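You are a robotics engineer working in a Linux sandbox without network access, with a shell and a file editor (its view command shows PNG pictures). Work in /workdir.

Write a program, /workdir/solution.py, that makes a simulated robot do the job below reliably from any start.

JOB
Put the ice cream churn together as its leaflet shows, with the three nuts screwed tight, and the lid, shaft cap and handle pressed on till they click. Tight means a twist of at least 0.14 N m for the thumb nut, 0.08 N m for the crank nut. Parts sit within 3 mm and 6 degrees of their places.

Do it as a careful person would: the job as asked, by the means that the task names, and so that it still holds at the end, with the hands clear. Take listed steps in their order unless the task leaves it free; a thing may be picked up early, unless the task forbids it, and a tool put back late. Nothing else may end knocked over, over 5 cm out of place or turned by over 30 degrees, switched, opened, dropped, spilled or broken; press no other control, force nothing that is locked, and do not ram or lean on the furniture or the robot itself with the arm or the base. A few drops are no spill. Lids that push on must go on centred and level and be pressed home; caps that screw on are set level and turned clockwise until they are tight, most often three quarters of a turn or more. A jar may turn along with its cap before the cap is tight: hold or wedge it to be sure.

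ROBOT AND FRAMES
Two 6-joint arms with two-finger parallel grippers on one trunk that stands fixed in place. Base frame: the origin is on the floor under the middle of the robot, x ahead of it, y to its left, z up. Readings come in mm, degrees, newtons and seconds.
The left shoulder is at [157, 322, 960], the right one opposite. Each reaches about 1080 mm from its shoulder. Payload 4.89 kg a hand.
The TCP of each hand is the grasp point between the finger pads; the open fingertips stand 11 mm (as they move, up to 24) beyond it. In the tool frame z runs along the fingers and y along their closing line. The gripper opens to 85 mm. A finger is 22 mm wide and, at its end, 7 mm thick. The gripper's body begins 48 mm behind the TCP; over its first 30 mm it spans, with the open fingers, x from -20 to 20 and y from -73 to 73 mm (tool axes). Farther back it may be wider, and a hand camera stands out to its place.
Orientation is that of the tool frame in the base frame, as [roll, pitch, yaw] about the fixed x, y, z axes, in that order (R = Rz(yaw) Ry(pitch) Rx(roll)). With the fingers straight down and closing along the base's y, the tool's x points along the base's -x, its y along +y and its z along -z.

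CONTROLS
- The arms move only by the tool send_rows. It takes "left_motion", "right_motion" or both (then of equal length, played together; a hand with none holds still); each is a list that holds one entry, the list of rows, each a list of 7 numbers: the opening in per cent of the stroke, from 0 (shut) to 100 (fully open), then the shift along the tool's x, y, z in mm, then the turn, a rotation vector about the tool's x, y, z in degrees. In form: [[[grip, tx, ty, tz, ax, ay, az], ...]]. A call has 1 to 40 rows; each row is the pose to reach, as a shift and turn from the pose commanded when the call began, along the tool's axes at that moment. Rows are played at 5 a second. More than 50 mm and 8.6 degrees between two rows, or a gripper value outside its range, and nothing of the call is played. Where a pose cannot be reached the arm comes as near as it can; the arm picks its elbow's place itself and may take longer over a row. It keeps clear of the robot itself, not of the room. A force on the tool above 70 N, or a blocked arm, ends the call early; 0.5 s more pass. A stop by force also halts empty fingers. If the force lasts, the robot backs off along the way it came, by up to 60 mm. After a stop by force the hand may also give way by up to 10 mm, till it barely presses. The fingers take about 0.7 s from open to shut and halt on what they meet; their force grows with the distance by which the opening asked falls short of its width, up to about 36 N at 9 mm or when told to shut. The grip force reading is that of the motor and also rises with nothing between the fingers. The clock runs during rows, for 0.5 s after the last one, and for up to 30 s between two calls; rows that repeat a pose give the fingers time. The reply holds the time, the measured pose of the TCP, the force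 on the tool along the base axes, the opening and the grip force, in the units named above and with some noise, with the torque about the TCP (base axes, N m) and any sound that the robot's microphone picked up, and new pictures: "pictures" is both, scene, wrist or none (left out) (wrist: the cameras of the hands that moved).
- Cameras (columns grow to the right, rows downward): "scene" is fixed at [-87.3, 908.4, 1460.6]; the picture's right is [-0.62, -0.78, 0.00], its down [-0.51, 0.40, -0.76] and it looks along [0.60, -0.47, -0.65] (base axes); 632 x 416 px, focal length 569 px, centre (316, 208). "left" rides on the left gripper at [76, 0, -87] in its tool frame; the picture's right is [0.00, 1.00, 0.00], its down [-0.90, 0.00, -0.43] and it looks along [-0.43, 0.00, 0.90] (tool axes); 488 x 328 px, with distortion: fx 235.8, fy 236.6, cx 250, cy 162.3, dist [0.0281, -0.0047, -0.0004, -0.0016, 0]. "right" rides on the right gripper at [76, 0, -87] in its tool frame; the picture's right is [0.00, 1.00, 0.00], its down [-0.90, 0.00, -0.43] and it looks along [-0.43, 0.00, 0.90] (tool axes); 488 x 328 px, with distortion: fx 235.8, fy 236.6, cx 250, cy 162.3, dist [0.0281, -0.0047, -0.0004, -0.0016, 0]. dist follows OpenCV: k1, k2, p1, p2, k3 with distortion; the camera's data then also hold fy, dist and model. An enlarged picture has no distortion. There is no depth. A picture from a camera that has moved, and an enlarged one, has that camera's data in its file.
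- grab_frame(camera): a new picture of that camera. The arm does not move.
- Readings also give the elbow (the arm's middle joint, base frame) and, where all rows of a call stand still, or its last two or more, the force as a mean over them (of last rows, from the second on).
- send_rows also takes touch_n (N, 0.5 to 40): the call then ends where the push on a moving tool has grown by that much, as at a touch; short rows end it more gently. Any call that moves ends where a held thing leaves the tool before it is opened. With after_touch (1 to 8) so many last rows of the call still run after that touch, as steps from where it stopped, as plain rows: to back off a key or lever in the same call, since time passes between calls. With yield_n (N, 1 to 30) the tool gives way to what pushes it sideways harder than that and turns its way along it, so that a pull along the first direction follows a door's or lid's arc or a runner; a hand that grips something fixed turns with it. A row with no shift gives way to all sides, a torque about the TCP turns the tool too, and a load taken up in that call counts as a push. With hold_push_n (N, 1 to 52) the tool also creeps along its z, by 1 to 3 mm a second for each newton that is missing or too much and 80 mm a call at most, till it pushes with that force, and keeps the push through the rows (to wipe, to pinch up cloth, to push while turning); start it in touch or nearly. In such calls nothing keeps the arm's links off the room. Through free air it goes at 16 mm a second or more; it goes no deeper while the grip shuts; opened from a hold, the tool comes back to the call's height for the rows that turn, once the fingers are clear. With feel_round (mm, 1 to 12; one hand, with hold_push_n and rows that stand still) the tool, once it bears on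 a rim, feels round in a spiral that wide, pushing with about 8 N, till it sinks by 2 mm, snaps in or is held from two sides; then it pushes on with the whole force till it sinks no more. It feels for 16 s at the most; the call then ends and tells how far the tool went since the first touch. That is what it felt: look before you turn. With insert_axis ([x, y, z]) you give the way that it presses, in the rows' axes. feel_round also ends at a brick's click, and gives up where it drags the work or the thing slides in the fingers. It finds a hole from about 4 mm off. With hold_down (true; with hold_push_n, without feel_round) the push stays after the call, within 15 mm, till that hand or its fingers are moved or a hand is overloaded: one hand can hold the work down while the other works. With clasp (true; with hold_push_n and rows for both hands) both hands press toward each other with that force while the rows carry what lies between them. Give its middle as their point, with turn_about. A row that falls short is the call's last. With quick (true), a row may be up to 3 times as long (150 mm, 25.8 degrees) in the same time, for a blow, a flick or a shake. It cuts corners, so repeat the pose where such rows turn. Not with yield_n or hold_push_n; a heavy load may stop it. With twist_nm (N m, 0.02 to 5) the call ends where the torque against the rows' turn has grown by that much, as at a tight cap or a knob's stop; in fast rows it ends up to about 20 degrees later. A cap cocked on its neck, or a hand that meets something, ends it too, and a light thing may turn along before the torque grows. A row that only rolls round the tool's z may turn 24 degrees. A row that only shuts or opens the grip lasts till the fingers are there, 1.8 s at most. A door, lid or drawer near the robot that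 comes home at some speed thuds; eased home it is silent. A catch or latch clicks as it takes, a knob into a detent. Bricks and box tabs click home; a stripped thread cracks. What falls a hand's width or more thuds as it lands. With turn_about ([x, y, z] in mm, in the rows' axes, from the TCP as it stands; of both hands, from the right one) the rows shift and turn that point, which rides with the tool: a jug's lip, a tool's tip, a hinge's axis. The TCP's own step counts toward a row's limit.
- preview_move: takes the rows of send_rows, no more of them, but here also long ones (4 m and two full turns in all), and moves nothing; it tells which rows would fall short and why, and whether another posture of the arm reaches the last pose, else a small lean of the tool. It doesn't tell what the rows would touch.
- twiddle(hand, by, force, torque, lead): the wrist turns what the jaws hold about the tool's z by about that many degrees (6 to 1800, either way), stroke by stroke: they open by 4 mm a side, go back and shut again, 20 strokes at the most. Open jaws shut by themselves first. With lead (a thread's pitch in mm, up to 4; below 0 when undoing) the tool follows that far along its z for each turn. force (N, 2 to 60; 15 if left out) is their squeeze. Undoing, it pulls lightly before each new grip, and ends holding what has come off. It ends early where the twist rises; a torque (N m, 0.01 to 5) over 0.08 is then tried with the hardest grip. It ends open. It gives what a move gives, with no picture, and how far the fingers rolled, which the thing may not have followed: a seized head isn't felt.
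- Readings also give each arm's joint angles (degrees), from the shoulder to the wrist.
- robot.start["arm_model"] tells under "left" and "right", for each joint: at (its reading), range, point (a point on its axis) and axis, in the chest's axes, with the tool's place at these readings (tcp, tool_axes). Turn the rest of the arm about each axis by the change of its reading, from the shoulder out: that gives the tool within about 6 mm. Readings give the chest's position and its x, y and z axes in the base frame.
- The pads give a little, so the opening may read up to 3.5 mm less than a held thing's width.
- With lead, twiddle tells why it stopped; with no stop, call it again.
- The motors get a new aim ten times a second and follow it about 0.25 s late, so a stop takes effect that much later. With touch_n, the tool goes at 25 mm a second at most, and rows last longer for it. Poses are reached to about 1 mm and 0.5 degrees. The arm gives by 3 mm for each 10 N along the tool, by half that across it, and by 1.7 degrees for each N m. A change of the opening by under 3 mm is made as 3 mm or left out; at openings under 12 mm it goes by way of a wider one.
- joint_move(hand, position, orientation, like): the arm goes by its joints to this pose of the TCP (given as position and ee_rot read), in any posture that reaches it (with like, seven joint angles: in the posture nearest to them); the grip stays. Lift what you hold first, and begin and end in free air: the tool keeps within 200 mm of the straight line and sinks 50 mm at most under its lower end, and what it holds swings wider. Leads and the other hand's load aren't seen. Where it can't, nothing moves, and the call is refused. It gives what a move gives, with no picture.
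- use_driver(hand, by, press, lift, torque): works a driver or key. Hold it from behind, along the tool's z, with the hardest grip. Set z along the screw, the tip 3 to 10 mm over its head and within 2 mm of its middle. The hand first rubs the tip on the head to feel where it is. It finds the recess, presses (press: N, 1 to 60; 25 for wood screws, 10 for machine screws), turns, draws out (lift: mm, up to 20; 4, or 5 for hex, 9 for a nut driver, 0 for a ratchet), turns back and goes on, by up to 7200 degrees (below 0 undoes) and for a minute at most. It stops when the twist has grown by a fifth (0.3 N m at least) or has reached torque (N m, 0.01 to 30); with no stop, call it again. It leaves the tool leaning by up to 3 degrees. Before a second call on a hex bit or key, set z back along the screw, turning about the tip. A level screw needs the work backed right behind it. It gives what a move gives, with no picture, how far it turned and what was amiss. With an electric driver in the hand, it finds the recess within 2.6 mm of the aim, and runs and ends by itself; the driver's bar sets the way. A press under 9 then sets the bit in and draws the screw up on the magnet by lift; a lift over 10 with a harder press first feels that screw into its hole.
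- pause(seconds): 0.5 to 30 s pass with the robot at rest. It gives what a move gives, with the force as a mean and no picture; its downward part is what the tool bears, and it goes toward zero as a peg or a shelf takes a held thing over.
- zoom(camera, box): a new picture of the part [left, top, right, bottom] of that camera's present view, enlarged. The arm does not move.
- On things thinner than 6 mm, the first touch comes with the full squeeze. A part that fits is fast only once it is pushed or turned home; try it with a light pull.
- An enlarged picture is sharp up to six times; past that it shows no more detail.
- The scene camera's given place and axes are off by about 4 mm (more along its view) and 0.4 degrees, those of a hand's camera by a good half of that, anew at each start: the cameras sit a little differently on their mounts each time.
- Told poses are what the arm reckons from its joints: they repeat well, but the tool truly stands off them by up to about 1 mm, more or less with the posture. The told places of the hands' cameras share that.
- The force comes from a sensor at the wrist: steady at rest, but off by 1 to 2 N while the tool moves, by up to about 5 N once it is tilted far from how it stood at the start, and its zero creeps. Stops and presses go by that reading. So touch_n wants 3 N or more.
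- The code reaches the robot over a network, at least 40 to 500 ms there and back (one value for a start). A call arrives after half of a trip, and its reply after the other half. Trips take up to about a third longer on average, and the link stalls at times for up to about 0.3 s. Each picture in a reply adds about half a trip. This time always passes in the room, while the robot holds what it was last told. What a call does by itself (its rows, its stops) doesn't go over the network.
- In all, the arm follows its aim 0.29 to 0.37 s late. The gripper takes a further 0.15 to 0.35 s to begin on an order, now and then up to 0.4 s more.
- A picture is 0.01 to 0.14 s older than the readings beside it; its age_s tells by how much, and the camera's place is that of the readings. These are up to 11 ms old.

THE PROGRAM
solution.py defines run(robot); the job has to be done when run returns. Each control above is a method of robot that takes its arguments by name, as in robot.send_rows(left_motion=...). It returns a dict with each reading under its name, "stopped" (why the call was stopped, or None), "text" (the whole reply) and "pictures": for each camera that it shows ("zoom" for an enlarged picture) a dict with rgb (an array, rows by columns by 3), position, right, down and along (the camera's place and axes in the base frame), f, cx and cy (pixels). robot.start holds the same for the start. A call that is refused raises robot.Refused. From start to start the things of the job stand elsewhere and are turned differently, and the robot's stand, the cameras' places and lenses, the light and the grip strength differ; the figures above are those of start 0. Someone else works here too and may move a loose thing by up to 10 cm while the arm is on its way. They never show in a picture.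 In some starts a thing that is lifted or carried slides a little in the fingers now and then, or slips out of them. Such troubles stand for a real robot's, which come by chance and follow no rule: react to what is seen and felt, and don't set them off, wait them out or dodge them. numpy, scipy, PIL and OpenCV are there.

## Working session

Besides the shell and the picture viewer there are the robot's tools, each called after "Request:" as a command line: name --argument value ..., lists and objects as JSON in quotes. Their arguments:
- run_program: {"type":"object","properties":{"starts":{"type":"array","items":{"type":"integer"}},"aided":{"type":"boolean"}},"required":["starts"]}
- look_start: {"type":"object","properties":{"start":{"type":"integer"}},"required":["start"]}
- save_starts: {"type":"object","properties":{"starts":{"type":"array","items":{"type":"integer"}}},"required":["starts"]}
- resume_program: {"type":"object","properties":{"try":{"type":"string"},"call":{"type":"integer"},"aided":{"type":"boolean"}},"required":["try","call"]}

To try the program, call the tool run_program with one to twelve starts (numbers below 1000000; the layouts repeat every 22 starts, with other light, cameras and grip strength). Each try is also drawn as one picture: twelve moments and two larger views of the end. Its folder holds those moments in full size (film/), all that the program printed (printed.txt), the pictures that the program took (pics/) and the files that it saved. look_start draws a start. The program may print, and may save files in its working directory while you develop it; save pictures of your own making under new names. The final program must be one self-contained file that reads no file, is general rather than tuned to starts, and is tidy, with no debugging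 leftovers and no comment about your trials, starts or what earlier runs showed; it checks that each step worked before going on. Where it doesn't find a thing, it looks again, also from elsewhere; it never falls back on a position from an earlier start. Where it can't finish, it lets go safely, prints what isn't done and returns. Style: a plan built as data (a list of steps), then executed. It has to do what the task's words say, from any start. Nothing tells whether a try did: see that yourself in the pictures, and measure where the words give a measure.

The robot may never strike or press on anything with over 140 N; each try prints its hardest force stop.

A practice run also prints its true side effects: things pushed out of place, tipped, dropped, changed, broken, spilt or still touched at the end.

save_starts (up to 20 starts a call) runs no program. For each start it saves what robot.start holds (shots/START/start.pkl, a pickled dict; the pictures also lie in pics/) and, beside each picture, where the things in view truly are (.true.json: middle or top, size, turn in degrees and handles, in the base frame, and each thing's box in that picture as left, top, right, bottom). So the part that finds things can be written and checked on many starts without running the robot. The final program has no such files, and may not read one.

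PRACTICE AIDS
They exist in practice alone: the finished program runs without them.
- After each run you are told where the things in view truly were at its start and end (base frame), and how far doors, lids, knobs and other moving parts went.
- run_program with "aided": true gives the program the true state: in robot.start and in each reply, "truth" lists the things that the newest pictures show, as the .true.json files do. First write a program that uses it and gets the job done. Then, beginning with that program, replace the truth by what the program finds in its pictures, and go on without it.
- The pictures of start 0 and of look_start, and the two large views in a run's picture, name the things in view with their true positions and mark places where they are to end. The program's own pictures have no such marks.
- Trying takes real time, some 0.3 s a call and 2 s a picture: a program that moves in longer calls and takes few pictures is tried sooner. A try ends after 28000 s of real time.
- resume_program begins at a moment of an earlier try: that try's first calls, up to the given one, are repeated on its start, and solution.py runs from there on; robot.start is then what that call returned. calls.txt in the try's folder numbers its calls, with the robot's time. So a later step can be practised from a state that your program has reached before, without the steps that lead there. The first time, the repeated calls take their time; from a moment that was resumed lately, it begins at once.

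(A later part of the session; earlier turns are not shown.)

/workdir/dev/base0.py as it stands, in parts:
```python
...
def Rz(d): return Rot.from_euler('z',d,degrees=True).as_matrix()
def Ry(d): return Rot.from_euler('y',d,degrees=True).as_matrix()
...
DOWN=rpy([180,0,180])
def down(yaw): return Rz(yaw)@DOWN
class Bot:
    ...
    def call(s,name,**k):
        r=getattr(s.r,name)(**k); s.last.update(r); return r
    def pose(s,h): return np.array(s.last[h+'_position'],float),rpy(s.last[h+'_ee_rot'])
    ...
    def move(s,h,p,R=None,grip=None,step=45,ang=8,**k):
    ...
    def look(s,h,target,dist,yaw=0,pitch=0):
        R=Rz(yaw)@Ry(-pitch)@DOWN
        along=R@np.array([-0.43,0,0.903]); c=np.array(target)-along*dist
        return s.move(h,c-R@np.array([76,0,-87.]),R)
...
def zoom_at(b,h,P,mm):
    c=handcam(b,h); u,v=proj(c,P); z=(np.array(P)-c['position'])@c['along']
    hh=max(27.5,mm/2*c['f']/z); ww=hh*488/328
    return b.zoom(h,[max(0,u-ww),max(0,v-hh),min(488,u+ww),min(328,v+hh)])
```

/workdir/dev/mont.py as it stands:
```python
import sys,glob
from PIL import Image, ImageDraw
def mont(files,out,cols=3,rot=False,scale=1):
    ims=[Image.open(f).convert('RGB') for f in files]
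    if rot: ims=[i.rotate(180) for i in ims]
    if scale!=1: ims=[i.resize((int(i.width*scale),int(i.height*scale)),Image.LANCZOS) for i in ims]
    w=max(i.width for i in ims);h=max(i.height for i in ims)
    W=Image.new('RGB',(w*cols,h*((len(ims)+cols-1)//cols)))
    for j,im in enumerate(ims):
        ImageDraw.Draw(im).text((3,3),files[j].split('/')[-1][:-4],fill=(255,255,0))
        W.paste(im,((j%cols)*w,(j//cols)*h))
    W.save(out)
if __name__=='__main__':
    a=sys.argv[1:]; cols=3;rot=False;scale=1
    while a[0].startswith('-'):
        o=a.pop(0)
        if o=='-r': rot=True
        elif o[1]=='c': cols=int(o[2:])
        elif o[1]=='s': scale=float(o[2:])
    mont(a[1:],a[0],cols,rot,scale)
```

View /workdir/tmp/a.png

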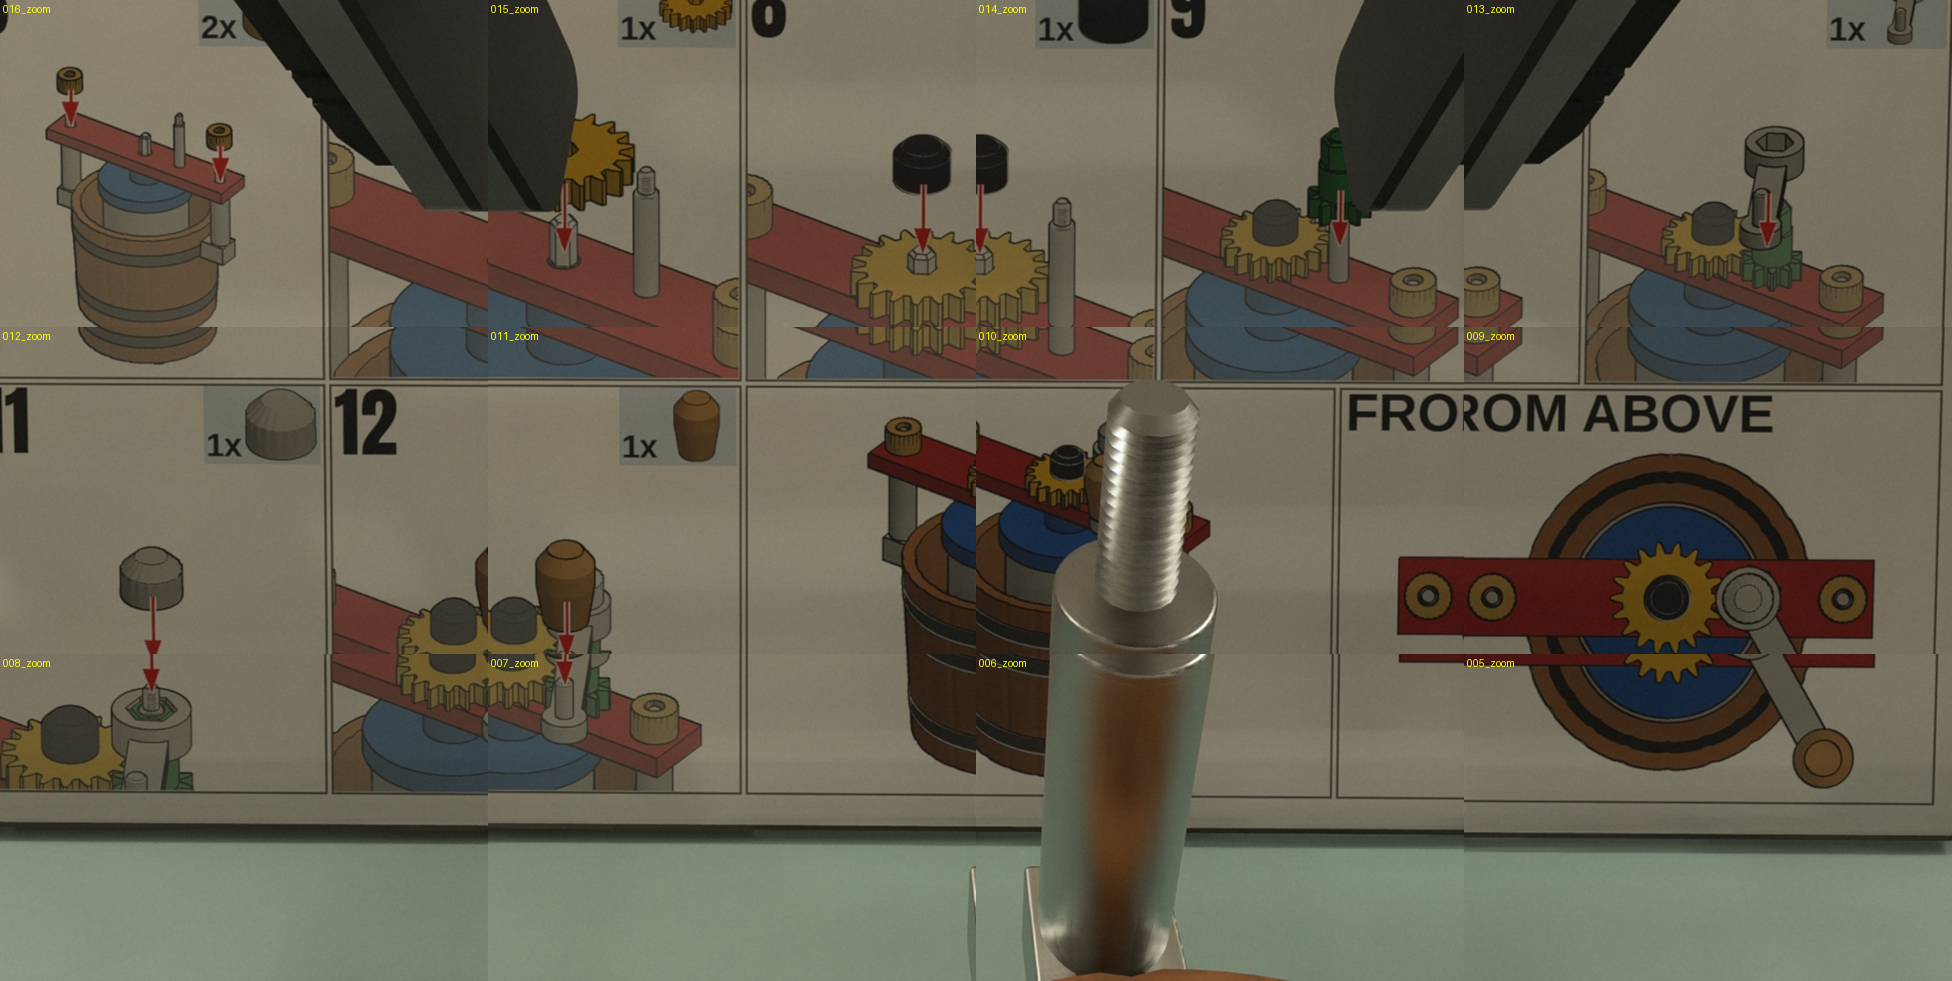

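```bash
cd /workdir; cat > dev/e1.py <<'EOF'
def run(robot):
    b=Bot(robot)
    T=[(t['name'],np.array(t['centre']),t['size']) for t in robot.start['truth']]
    for n,P,sz in T:
        if 'leaflet' in n: continue
        h='left' if P[1]>230 else 'right'
        if h=='right': b.move('left',[400,650,1100],DOWN)
        d=230 if sz[2]<100 else 270
        p,R=b.pose(h); 
        if p[2]<1000: b.move(h,[p[0],p[1],1000])
        # camera straight down
        b.look(h,P+[0,0,0],d,yaw=0,pitch=-25.6)
        print(n); zoom_at(b,h,P,max(sz)*1.25)
        b.look(h,P+[0,0,0],d+40,yaw=0,pitch=15)
        zoom_at(b,h,P,max(sz)*1.25)
        p,R=b.pose(h); 
        if p[2]<1000: b.move(h,[p[0],p[1],1000])
        if h=='right': b.move('right',[450,-100,1100],DOWN)
EOF
cat dev/base0.py dev/e1.py > solution.py
```

```text
(no output)
```

Request:
run_program --starts '[0]' --aided true

```text
start 0: the program ran to its end; ended at 125 s after 76 calls; force stops 1, the hardest at 70 N; side effects: none; picture: runs/007_start0/film.png
truly, at the start (base frame, mm): churn tub middle [596.0, 285.0, 820.0], turned -115.0 degrees; churn canister middle [602.0, 532.0, 794.0], turned 4.0 degrees; churn dasher middle [705.0, 643.0, 814.0], turned 12.0 degrees; gear bridge middle [426.0, 439.0, 770.0], turned -105.0 degrees; large gear middle [491.0, 603.0, 745.0], turned -76.0 degrees; small gear middle [522.0, 443.0, 760.0], turned -133.0 degrees; churn crank middle [405.0, 94.0, 753.0], turned -148.0 degrees; canister lid middle [482.0, 711.0, 751.0], turned 81.0 degrees; thumb nut middle [675.0, 739.0, 747.0], turned 8.0 degrees; thumb nut middle [582.0, 416.0, 747.0], turned 84.0 degrees; shaft cap middle [376.0, 713.0, 747.0], turned -59.0 degrees; crank nut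 middle [558.0, 118.0, 748.0], turned 1.0 degrees; crank handle middle [463.0, 212.0, 752.0], turned -45.0 degrees
truly, at the end (base frame, mm): churn tub middle [596.0, 285.0, 820.0], turned -114.0 degrees; churn canister middle [602.0, 532.0, 794.0], turned 4.0 degrees; churn dasher middle [705.0, 643.0, 814.0], turned 12.0 degrees; gear bridge middle [426.0, 439.0, 770.0], turned -105.0 degrees; large gear middle [491.0, 603.0, 745.0], turned -76.0 degrees; small gear middle [522.0, 443.0, 760.0], turned -133.0 degrees; churn crank middle [405.0, 94.0, 753.0], turned -148.0 degrees; canister lid middle [482.0, 711.0, 751.0], turned 81.0 degrees; thumb nut middle [675.0, 739.0, 747.0], turned 8.0 degrees; thumb nut middle [582.0, 416.0, 747.0], turned 84.0 degrees; shaft cap middle [376.0, 713.0, 747.0], turned -59.0 degrees; crank nut middle [558.0, 118.0, 748.0], turned 1.0 degrees; crank handle middle [463.0, 212.0, 752.0], turned -45.0 degrees
 left [ 402.1  711.7 1000. ] err [0.9 0.  0.7] [0. 0. 0.] F [0.5, -0.8, 0.0] stop None t 71.4
move left [706.5 739.  865.7] err [-0.8 -2.1  6.8] [ 2.5 -1.   1.1] F [-12.6, -6.8, 22.2] stop None t 74.2
thumb nut
move left [595.7 739.  888.1] err [ 0.4  5.  -5.7] [-2.4  1.2 -1.1] F [1.0, -0.6, 0.5] stop None t 77.1
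move left [ 596.1  744.  1000. ] err [ 0.5 -0.2 -0.1] [-0.1  0.  -0. ] F [0.1, -0.9, 0.7] stop None t 79.5
move left [ 596.6  743.8 1000. ] err [ 0.  -0.1 -0.1] [0. 0. 0.] F [0.1, -1.1, 0.8] stop None t 81.0
move left [613.5 416.  865.7] err [-0.3 10.9  4.8] [-0.  -1.3 -0.3] F [-1.4, 0.6, 0.6] stop stopped in row 9 (left hand): the force on the tool passed its limit at 70 N (the readings are from after the stop); the commanded pose is now the measured one t 83.8
thumb nut
move left [502.7 416.  888.1] err [ 0.7  0.2 -0.2] [-0.   0.   0.1] F [0.9, 0.0, 0.3] stop None t 86.5
move left [ 503.4  416.2 1000. ] err [-0.7 -0.9 -0.1] [-0.  -0.  -0.1] F [0.6, -0.6, 0.2] stop None t 88.9
move left [ 502.7  415.3 1000. ] err [ 0.   0.  -0.3] [0. 0. 0.] F [0.8, -0.4, -0.1] stop None t 90.3
move left [407.5 713.  865.7] err [-0.5  0.9  1.4] [0.3 0.  0.2] F [-1.5, 0.1, 0.5] stop None t 93.2
shaft cap
move left [296.7 713.  888.1] err [ 0.4 -0.1 -0.5] [-0.2  0.  -0.2] F [0.9, -0.6, 0.5] stop None t 96.2
move left [ 297.1  712.9 1000. ] err [-0.3 -0.3  0.5] [ 0.  -0.   0.1] F [0.5, -0.5, -0.2] stop None t 98.7
move left [ 400  650 1100] err [ 0.6  0.1 -0.7] [ 0.3 -0.2  0. ] F [-0.6, 0.3, 0.5] stop None t 100.7
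move right [589.5 118.  866.7] err [-0.9  0.4 -0.6] [-0.1 -0.1 -0.1] F [0.2, -0.1, 1.3] stop None t 103.5
crank nut
move right [478.7 118.  889.1] err [ 0.8 -0.4  0.6] [ 0.1  0.2 -0.1] F [0.6, -0.1, -0.4] stop None t 106.6
move right [ 479.5  117.6 1000. ] err [0.1 0.2 0.1] [-0.1  0.1  0.1] F [-0.1, -0.3, -0.8] stop None t 108.9
move right [ 450 -100 1100] err [-0.2  0.1 -1. ] [ 0.2 -0.1  0.2] F [0.1, 0.2, -0.1] stop None t 111.4
move left [ 400  650 1100] err [-0.1  0.  -0.4] [-0.1  0.1  0. ] F [0.0, 0.0, 0.8] stop None t 113.1
move right [494.5 212.  870.7] err [ 1.  -0.8  1. ] [-0.  -0.2 -0.1] F [0.7, 0.3, 1.6] stop None t 116.4
crank handle
move right [383.7 212.  893.1] err [-0.4 -0.2 -0.5] [ 0.2  0.1 -0.1] F [0.2, -0.2, -0.6] stop None t 119.4
move right [ 383.3  211.8 1000. ] err [0.3 0.8 0.4] [-0.  -0.   0.1] F [0.1, -0.3, -0.7] stop None t 121.8
move right [ 450 -100 1100] err [-0.2  0.   1.2] [-0.3 -0.1  0.2] F [-0.3, -0.2, 0.0] stop None t 124.7
```

```bash
cd /workdir; F=($(ls runs/007_start0/pics/*zoom.png)); python3 dev/mont.py -r -c4 tmp/a.png ${F[@]:0:12}; python3 dev/mont.py -r -c4 tmp/b.png ${F[@]:12:14}; grep -v '^move' runs/007_start0/printed.txt | tr '\n' ,
```

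```text
churn tub,churn canister,churn dasher,gear bridge,large gear,small gear,churn crank,canister lid,thumb nut,thumb nut,shaft cap,crank nut,crank handle,
```

View /workdir/tmp/a.png

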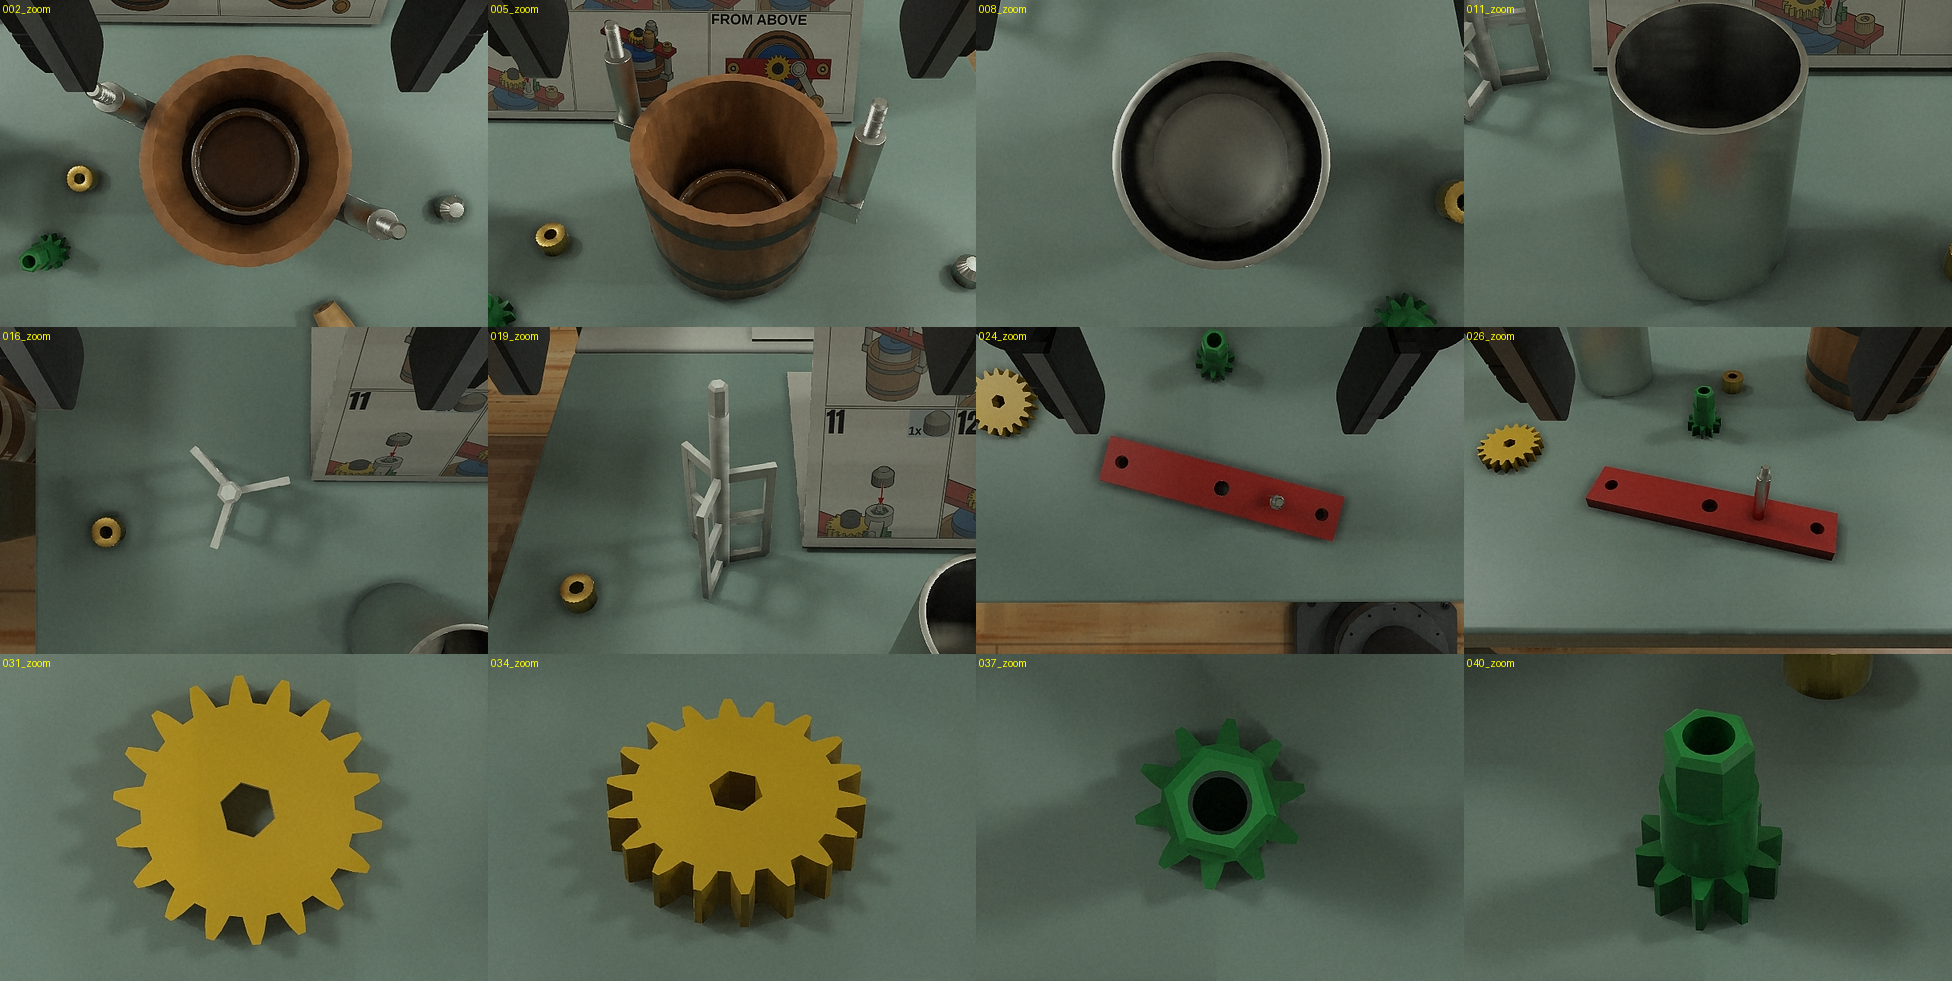

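View /workdir/tmp/b.png

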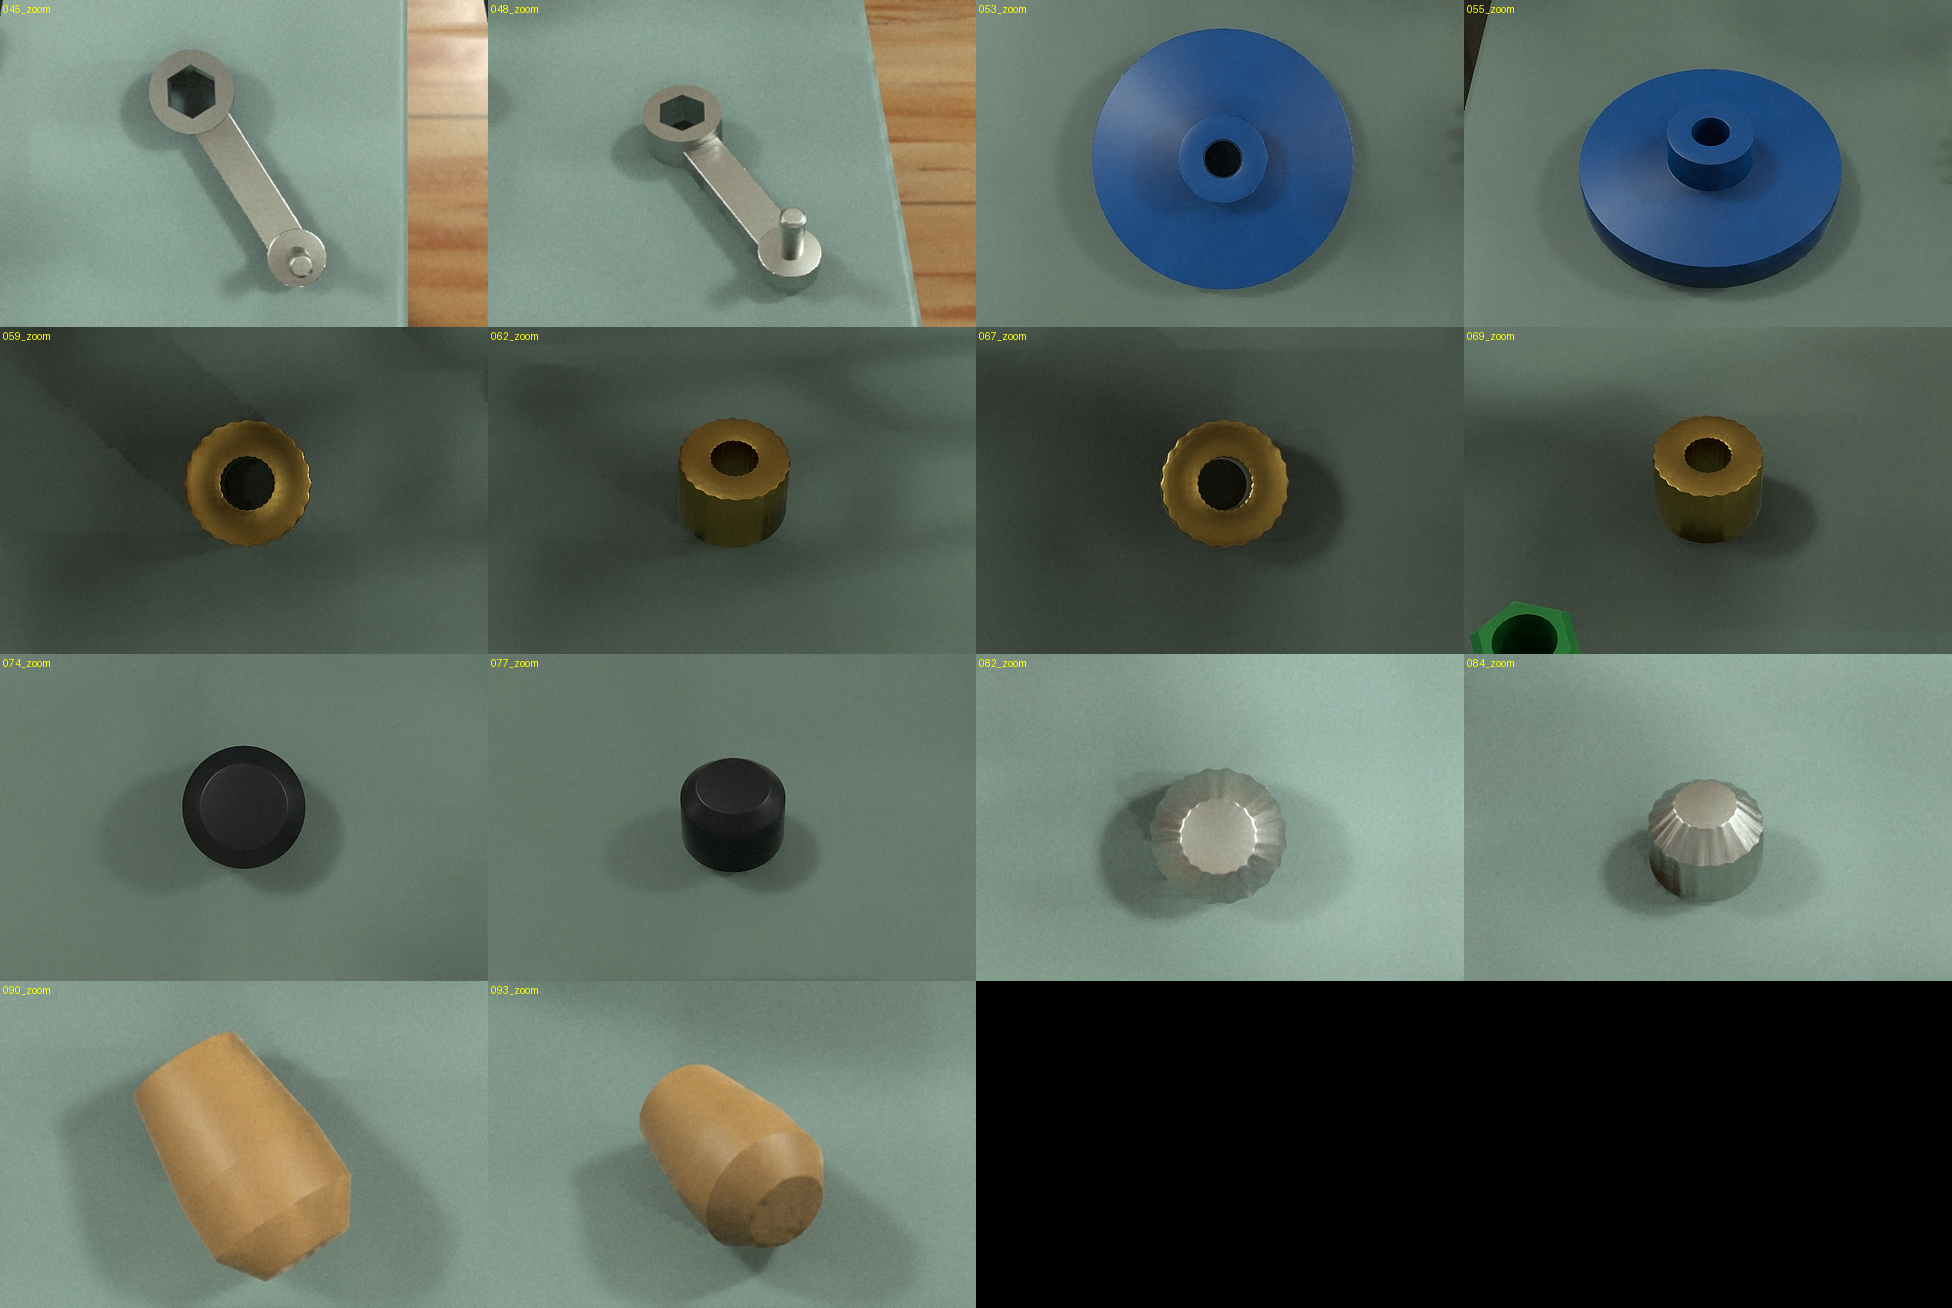

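```bash
cd /workdir
cat > dev/ortho.py <<'EOF'
import numpy as np, cv2, pickle, json, sys
def proj(c,P):
    d=P-np.array(c['position']); z=d@np.array(c['along']); z=np.where(z<1,np.nan,z)
    x=d@np.array(c['right'])/z; y=d@np.array(c['down'])/z
    if 'dist' in c:
        k1,k2,p1,p2,_=c['dist']; r2=x*x+y*y; r2=np.where(r2>2.5,np.nan,r2); s=1+k1*r2+k2*r2*r2
        x,y=x*s+2*p1*x*y+p2*(r2+2*x*x),y*s+p1*(r2+2*y*y)+2*p2*x*y
    return np.stack([c['cx']+c['f']*x,c['cy']+c.get('fy',c['f'])*y],-1)
def ortho(c,z=740,x0=200,x1=1400,y0=-600,y1=1200,res=3):
    X,Y=np.meshgrid(np.arange(x1,x0,-res),np.arange(y1,y0,-res),indexing='ij')
    uv=np.nan_to_num(proj(c,np.stack([X,Y,X*0+z],-1).astype(float)),nan=-10).astype(np.float32)
    return cv2.remap(c['rgb'],uv[...,0]-.5,uv[...,1]-.5,cv2.INTER_LINEAR)
if __name__=='__main__':
    ims=[]
    for s in map(int,sys.argv[1:]):
        d=pickle.load(open(f'shots/{s}/start.pkl','rb'))
        im=ortho(d['pictures']['scene']).copy()
        for x in range(200,1400,100): cv2.line(im,(0,(1400-x)//3),(8,(1400-x)//3),(255,255,0)); cv2.putText(im,str(x),(8,(1400-x)//3),0,.3,(255,255,0))
        for y in range(-600,1200,200): cv2.putText(im,'|'+str(y),((1200-y)//3,395),0,.3,(255,255,0))
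        cv2.putText(im,str(s),(560,20),0,.6,(255,255,0))
        ims.append(im)
    while len(ims)%3: ims.append(ims[0]*0)
    cv2.imwrite('tmp/a.png',np.vstack([np.hstack(ims[i:i+3]) for i in range(0,len(ims),3)])[...,::-1])
EOF
python3 dev/ortho.py 0 6 17 2 4 9 15 19 12; python3 - <<'EOF'
import pickle,numpy as np
for s in (0,9,15,17):
    d=pickle.load(open(f'/workdir/shots/{s}/start.pkl','rb'))
    print(s,[d['arm_model'][h]['point'][0] for h in ('left','right')], {k:(v['f'],v['cx'],v['cy'],v['rgb'].shape,v.get('dist')) for k,v in d['pictures'].items()})
    from scipy.spatial.transform import Rotation as Rot
    for h in ('left','right'):
        R=Rot.from_euler('xyz',d[h+'_ee_rot'],degrees=True).as_matrix(); c=d['pictures'][h]
        print('  ',R.T@(c['position']-d[h+'_position']),R.T@c['along'],R.T@c['right'])
EOF
```

```text
0 [[60.0, 420.0, 0.0], [60.0, -420.0, 0.0]] {'scene': (568.8, 316.0, 208.0, (416, 632, 3), None), 'right': (235.8, 250.0, 162.3, (328, 488, 3), array([ 0.0281, -0.0047, -0.0004, -0.0016,  0.    ])), 'left': (235.8, 250.0, 162.3, (328, 488, 3), array([ 0.0281, -0.0047, -0.0004, -0.0016,  0.    ]))}
   [ 76.3  -0.2 -86.7] [-0.4315  0.0021  0.9021] [ 0.0014  1.     -0.0016]
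   [ 75.44891395  -0.6        -86.63181508] [-0.43002506  0.0015      0.90275191] [ 8.97729702e-04  1.00000000e+00 -1.30156882e-03]
9 [[60.0, 420.0, 0.0], [60.0, -420.0, 0.0]] {'scene': (471.2, 316.0, 208.0, (416, 632, 3), None), 'right': (235.8, 250.0, 162.3, (328, 488, 3), array([ 0.0281, -0.0047, -0.0004, -0.0016,  0.    ])), 'left': (235.8, 250.0, 162.3, (328, 488, 3), array([ 0.0281, -0.0047, -0.0004, -0.0016,  0.    ]))}
   [ 75.4   0.9 -86.7] [-0.4306 -0.001   0.9025] [-2.2000000e-03  1.0000000e+00  1.2246468e-16]
   [ 7.60000000e+01  1.99250034e-14 -8.67000000e+01] [-4.302e-01 -3.000e-04  9.028e-01] [-2.1e-03  1.0e+00 -7.0e-04]
15 [[60.0, 420.0, 0.0], [60.0, -420.0, 0.0]] {'scene': (414.2, 316.0, 208.0, (416, 632, 3), None), 'right': (235.8, 250.0, 162.3, (328, 488, 3), array([ 0.0281, -0.0047, -0.0004, -0.0016,  0.    ])), 'left': (235.8, 250.0, 162.3, (328, 488, 3), array([ 0.0281, -0.0047, -0.0004, -0.0016,  0.    ]))}
   [ 74.94891471   0.4975967  -86.63320715] [-4.31125927e-01  5.49469450e-04  9.02257409e-01] [ 5.05409756e-04  1.00000473e+00 -3.91547682e-04]
   [ 75.8513792    0.14873587 -86.66813803] [-4.30675902e-01  6.75246970e-04  9.02549900e-01] [ 4.97904844e-04  1.00000057e+00 -5.44459358e-04]
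17 [[60.0, 420.0, 0.0], [60.0, -420.0, 0.0]] {'scene': (539.3, 316.0, 208.0, (416, 632, 3), None), 'right': (235.8, 250.0, 162.3, (328, 488, 3), array([ 0.0281, -0.0047, -0.0004, -0.0016,  0.    ])), 'left': (235.8, 250.0, 162.3, (328, 488, 3), array([ 0.0281, -0.0047, -0.0004, -0.0016,  0.    ]))}
   [ 75.5  -0.9 -86.9] [-4.305e-01  1.000e-04  9.026e-01] [7.e-04 1.e+00 2.e-04]
   [ 75.4   0.2 -86.6] [-4.308e-01  3.000e-04  9.025e-01] [-1.2246468e-16  1.0000000e+00 -4.0000000e-04]
```

View /workdir/tmp/a.png

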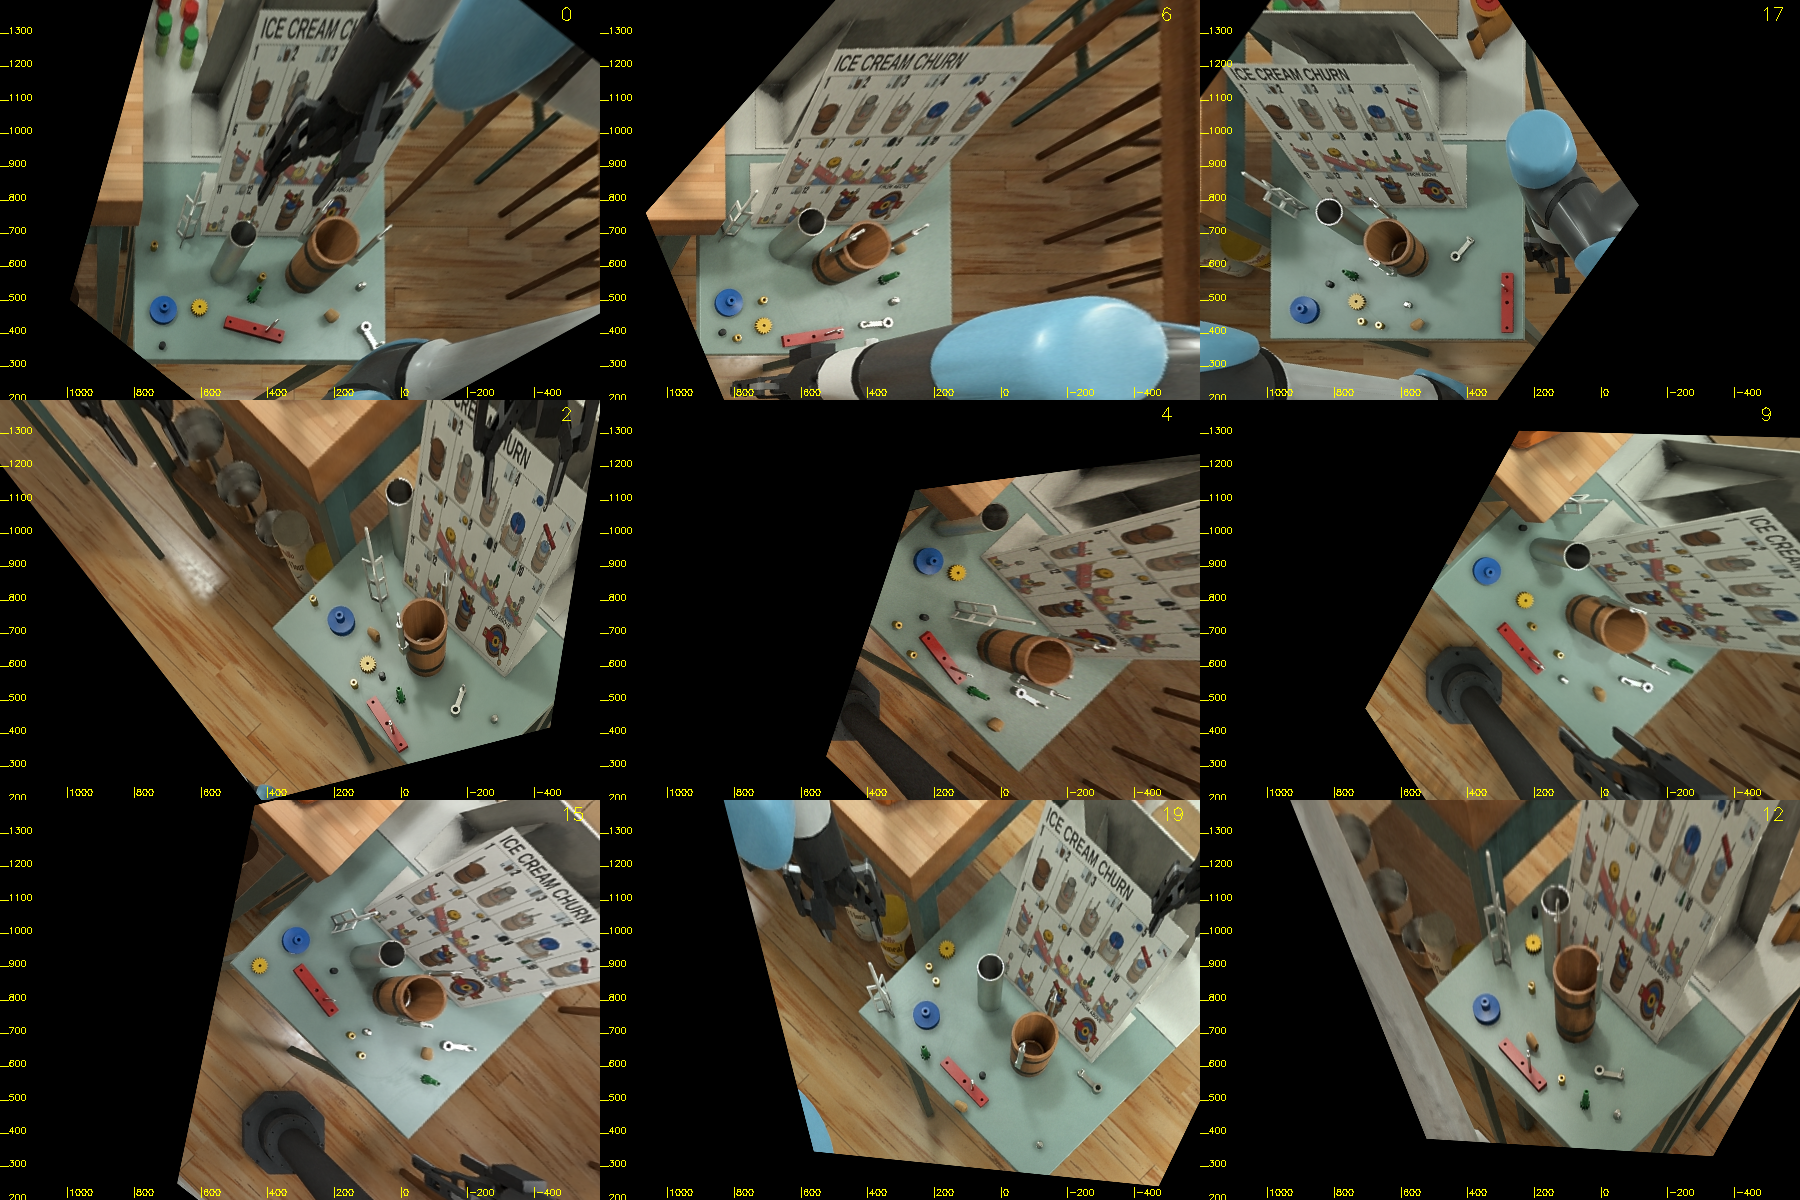

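```bash
cd /workdir; cat > dev/e1.py <<'EOF'
import time
def camtcp(c):
    A=np.array([[0,1.,0],[-0.9026,0,-0.4305],[-0.4305,0,0.9026]]).T
    R=np.array([c['right'],c['down'],c['along']]).T@A.T
    return c['position']-R@np.array([75.6,0,-86.7]),R
def run(robot):
    b=Bot(robot); t0=time.time()
    h='left'
    b.move(h,[380,600,900],DOWN)
    goal=np.array([380,600,900.])
    for i in range(3):
        r=robot.grab_frame(camera=h); p,R=camtcp(r['pictures'][h]); print('cam',p.round(2),Rot.from_matrix(R@DOWN.T).as_rotvec(degrees=True).round(2), list(r.keys()))
    for i in range(3):
        r=b.call('pause',seconds=0.5); print('pause',r['left_position'],r['left_ee_rot'],r['left_joint angles'],r['left_ft_force'],r['left_moment'])
    print(r['text'])
    for d in [(0,0,0),(0,0,0),(.3,0,0),(.3,0,0),(.3,0,0),(-.3,0,0),(-.3,0,0),(0,.5,0),(0,.5,0),(0,-.5,0),(0,-.5,0),(0,0,10),(0,0,-10),(20,0,0),(-20,0,0),(0,20,0),(0,-20,0)]:
        r=b.call('send_rows',left_motion=[[[100,*d,0,0,0]]*2]); print(d,r['left_position'],r['left_ee_rot'],r['left_ft_force'])
    print('real',time.time()-t0)
    for g in [100,85,60,40,30,24,12,0]:
        b.move(h,[390,600,775],DOWN,grip=g); b.call('pause',seconds=0.5)
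        r=b.move(h,[390,600,745],DOWN,step=1,touch_n=3)
        r=b.call('pause',seconds=0.5)
        print('GRIP',g,r['left_opening'],r['left_position'],r['left_ft_force'],r['left_gripper_force'])
    print('real',time.time()-t0)
    b.move(h,[420,450,900],DOWN,grip=100)
    b.move('right',[420,150,1000],DOWN)
    R=Rz(90)@Ry(-62)@DOWN
    b.move('right',[420,150,1050],R)
    robot.grab_frame(camera='right')
    b.move(h,[420,450,900],down(90),grip=100)
    robot.grab_frame(camera='right')
    b.move(h,[420,450,900],down(90),grip=25);b.call('pause',seconds=0.5)
    robot.grab_frame(camera='right')
    print('real',time.time()-t0)
EOF
cat dev/base0.py dev/e1.py > solution.py
```

```text
(no output)
```

Request:
run_program --starts '[0]'

```text
start 0: the program ran to its end; ended at 119 s after 65 calls; force stops 0; side effects: none; picture: runs/008_start0/film.png
truly, at the start (base frame, mm): churn tub middle [596.0, 285.0, 820.0], turned -115.0 degrees; churn canister middle [602.0, 532.0, 794.0], turned 4.0 degrees; churn dasher middle [705.0, 643.0, 814.0], turned 12.0 degrees; gear bridge middle [426.0, 439.0, 770.0], turned -105.0 degrees; large gear middle [491.0, 603.0, 745.0], turned -76.0 degrees; small gear middle [522.0, 443.0, 760.0], turned -133.0 degrees; churn crank middle [405.0, 94.0, 753.0], turned -148.0 degrees; canister lid middle [482.0, 711.0, 751.0], turned 81.0 degrees; thumb nut middle [675.0, 739.0, 747.0], turned 8.0 degrees; thumb nut middle [582.0, 416.0, 747.0], turned 84.0 degrees; shaft cap middle [376.0, 713.0, 747.0], turned -59.0 degrees; crank nut middle [558.0, 118.0, 748.0], turned 1.0 degrees; crank handle middle [463.0, 212.0, 752.0], turned -45.0 degrees
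truly, at the end (base frame, mm): churn tub middle [596.0, 285.0, 820.0], turned -115.0 degrees; churn canister middle [602.0, 532.0, 794.0], turned 4.0 degrees; churn dasher middle [705.0, 643.0, 814.0], turned 12.0 degrees; gear bridge middle [426.0, 439.0, 770.0], turned -105.0 degrees; large gear middle [491.0, 603.0, 745.0], turned -76.0 degrees; small gear middle [522.0, 443.0, 760.0], turned -133.0 degrees; churn crank middle [405.0, 94.0, 753.0], turned -148.0 degrees; canister lid middle [482.0, 711.0, 751.0], turned 81.0 degrees; thumb nut middle [675.0, 739.0, 747.0], turned 8.0 degrees; thumb nut middle [582.0, 416.0, 747.0], turned 84.0 degrees; shaft cap middle [376.0, 713.0, 747.0], turned -59.0 degrees; crank nut middle [558.0, 118.0, 748.0], turned 1.0 degrees; crank handle middle [463.0, 212.0, 752.0], turned -45.0 degrees; churn leaflet middle [806.0, 385.0, 873.0], turned -90.0 degrees
] err [-0.9 -0.1  0.2] [0. 0. 0.] F [-0.1, -0.1, 0.6] stop None t 64.1
move left [390 600 745] err [ 0.1 -0.1 18.3] [0. 0. 0.] F [-0.3, 0.1, 2.2] stop stopped in row 15 (left hand): the force on the tool changed by as much as was asked; the commanded pose now lies on the row's line, as far along as the tool got t 69.1
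GRIP 40 34.3 [390.1, 599.9, 763.3] [-0.3, 0.0, 1.7] 0.1
move left [390 600 775] err [-0.2 -0.1  0. ] [0. 0. 0.] F [0.4, -0.3, 0.3] stop None t 72.7
move left [390 600 745] err [-0.4 -0.2 19.3] [0. 0. 0.] F [0.5, -0.3, 1.3] stop stopped in row 13 (left hand): the force on the tool changed by as much as was asked; the commanded pose now lies on the row's line, as far along as the tool got t 77.4
GRIP 30 25.2 [389.6, 599.8, 764.3] [0.3, -0.3, 1.1] 0.1
move left [390 600 775] err [0.1 0.2 0.1] [0. 0. 0.] F [0.8, 0.7, 0.0] stop None t 80.2
move left [390 600 745] err [ 0.2  0.3 19.3] [0. 0. 0.] F [0.4, -0.2, 1.8] stop stopped in row 14 (left hand): the force on the tool changed by as much as was asked; the commanded pose now lies on the row's line, as far along as the tool got t 85.1
GRIP 24 20.4 [390.2, 600.3, 764.3] [0.3, -0.4, 1.2] 0.1
move left [390 600 775] err [-0.1 -0.1 -0.2] [0. 0. 0.] F [-0.8, -0.6, 0.0] stop None t 87.9
move left [390 600 745] err [-0.3 -0.1 19.4] [0. 0. 0.] F [-0.2, 0.2, 1.0] stop stopped in row 13 (left hand): the force on the tool changed by as much as was asked; the commanded pose now lies on the row's line, as far along as the tool got t 92.8
GRIP 12 10.4 [389.7, 599.9, 764.4] [-0.3, 0.2, 0.9] 0.0
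move left [390 600 775] err [0.2 0.  0.5] [0. 0. 0.] F [0.4, 0.1, 0.9] stop None t 95.6
move left [390 600 745] err [ 0.2 -0.1 19.2] [0. 0. 0.] F [0.3, 0.5, 1.1] stop stopped in row 15 (left hand): the force on the tool changed by as much as was asked; the commanded pose now lies on the row's line, as far along as the tool got t 100.8
GRIP 0 0.0 [390.2, 599.9, 764.2] [0.2, 0.4, 0.9] 26.4
real 95.22796154022217
move left [420 450 900] err [0.  0.2 0.5] [-0.   0.   0.1] F [0.1, 0.1, 0.4] stop None t 104.4
move right [ 420  150 1000] err [ 0.2  0.2 -0.1] [-0.  -0.1 -0. ] F [0.6, -0.1, 0.1] stop None t 106.6
move right [ 420  150 1050] err [ 0.3 -0.2  0.3] [-0.2 -0.  -0.2] F [0.8, -0.3, 1.0] stop None t 110.6
move left [420 450 900] err [ 0.1  0.2 -0.2] [-0.1 -0.1  0.1] F [0.0, 0.4, 0.5] stop None t 114.8
move left [420 450 900] err [ 0.1  0.2 -0.2] [-0.1 -0.1  0.1] F [-0.1, 0.4, 0.6] stop None t 116.7
real 111.34647345542908
```

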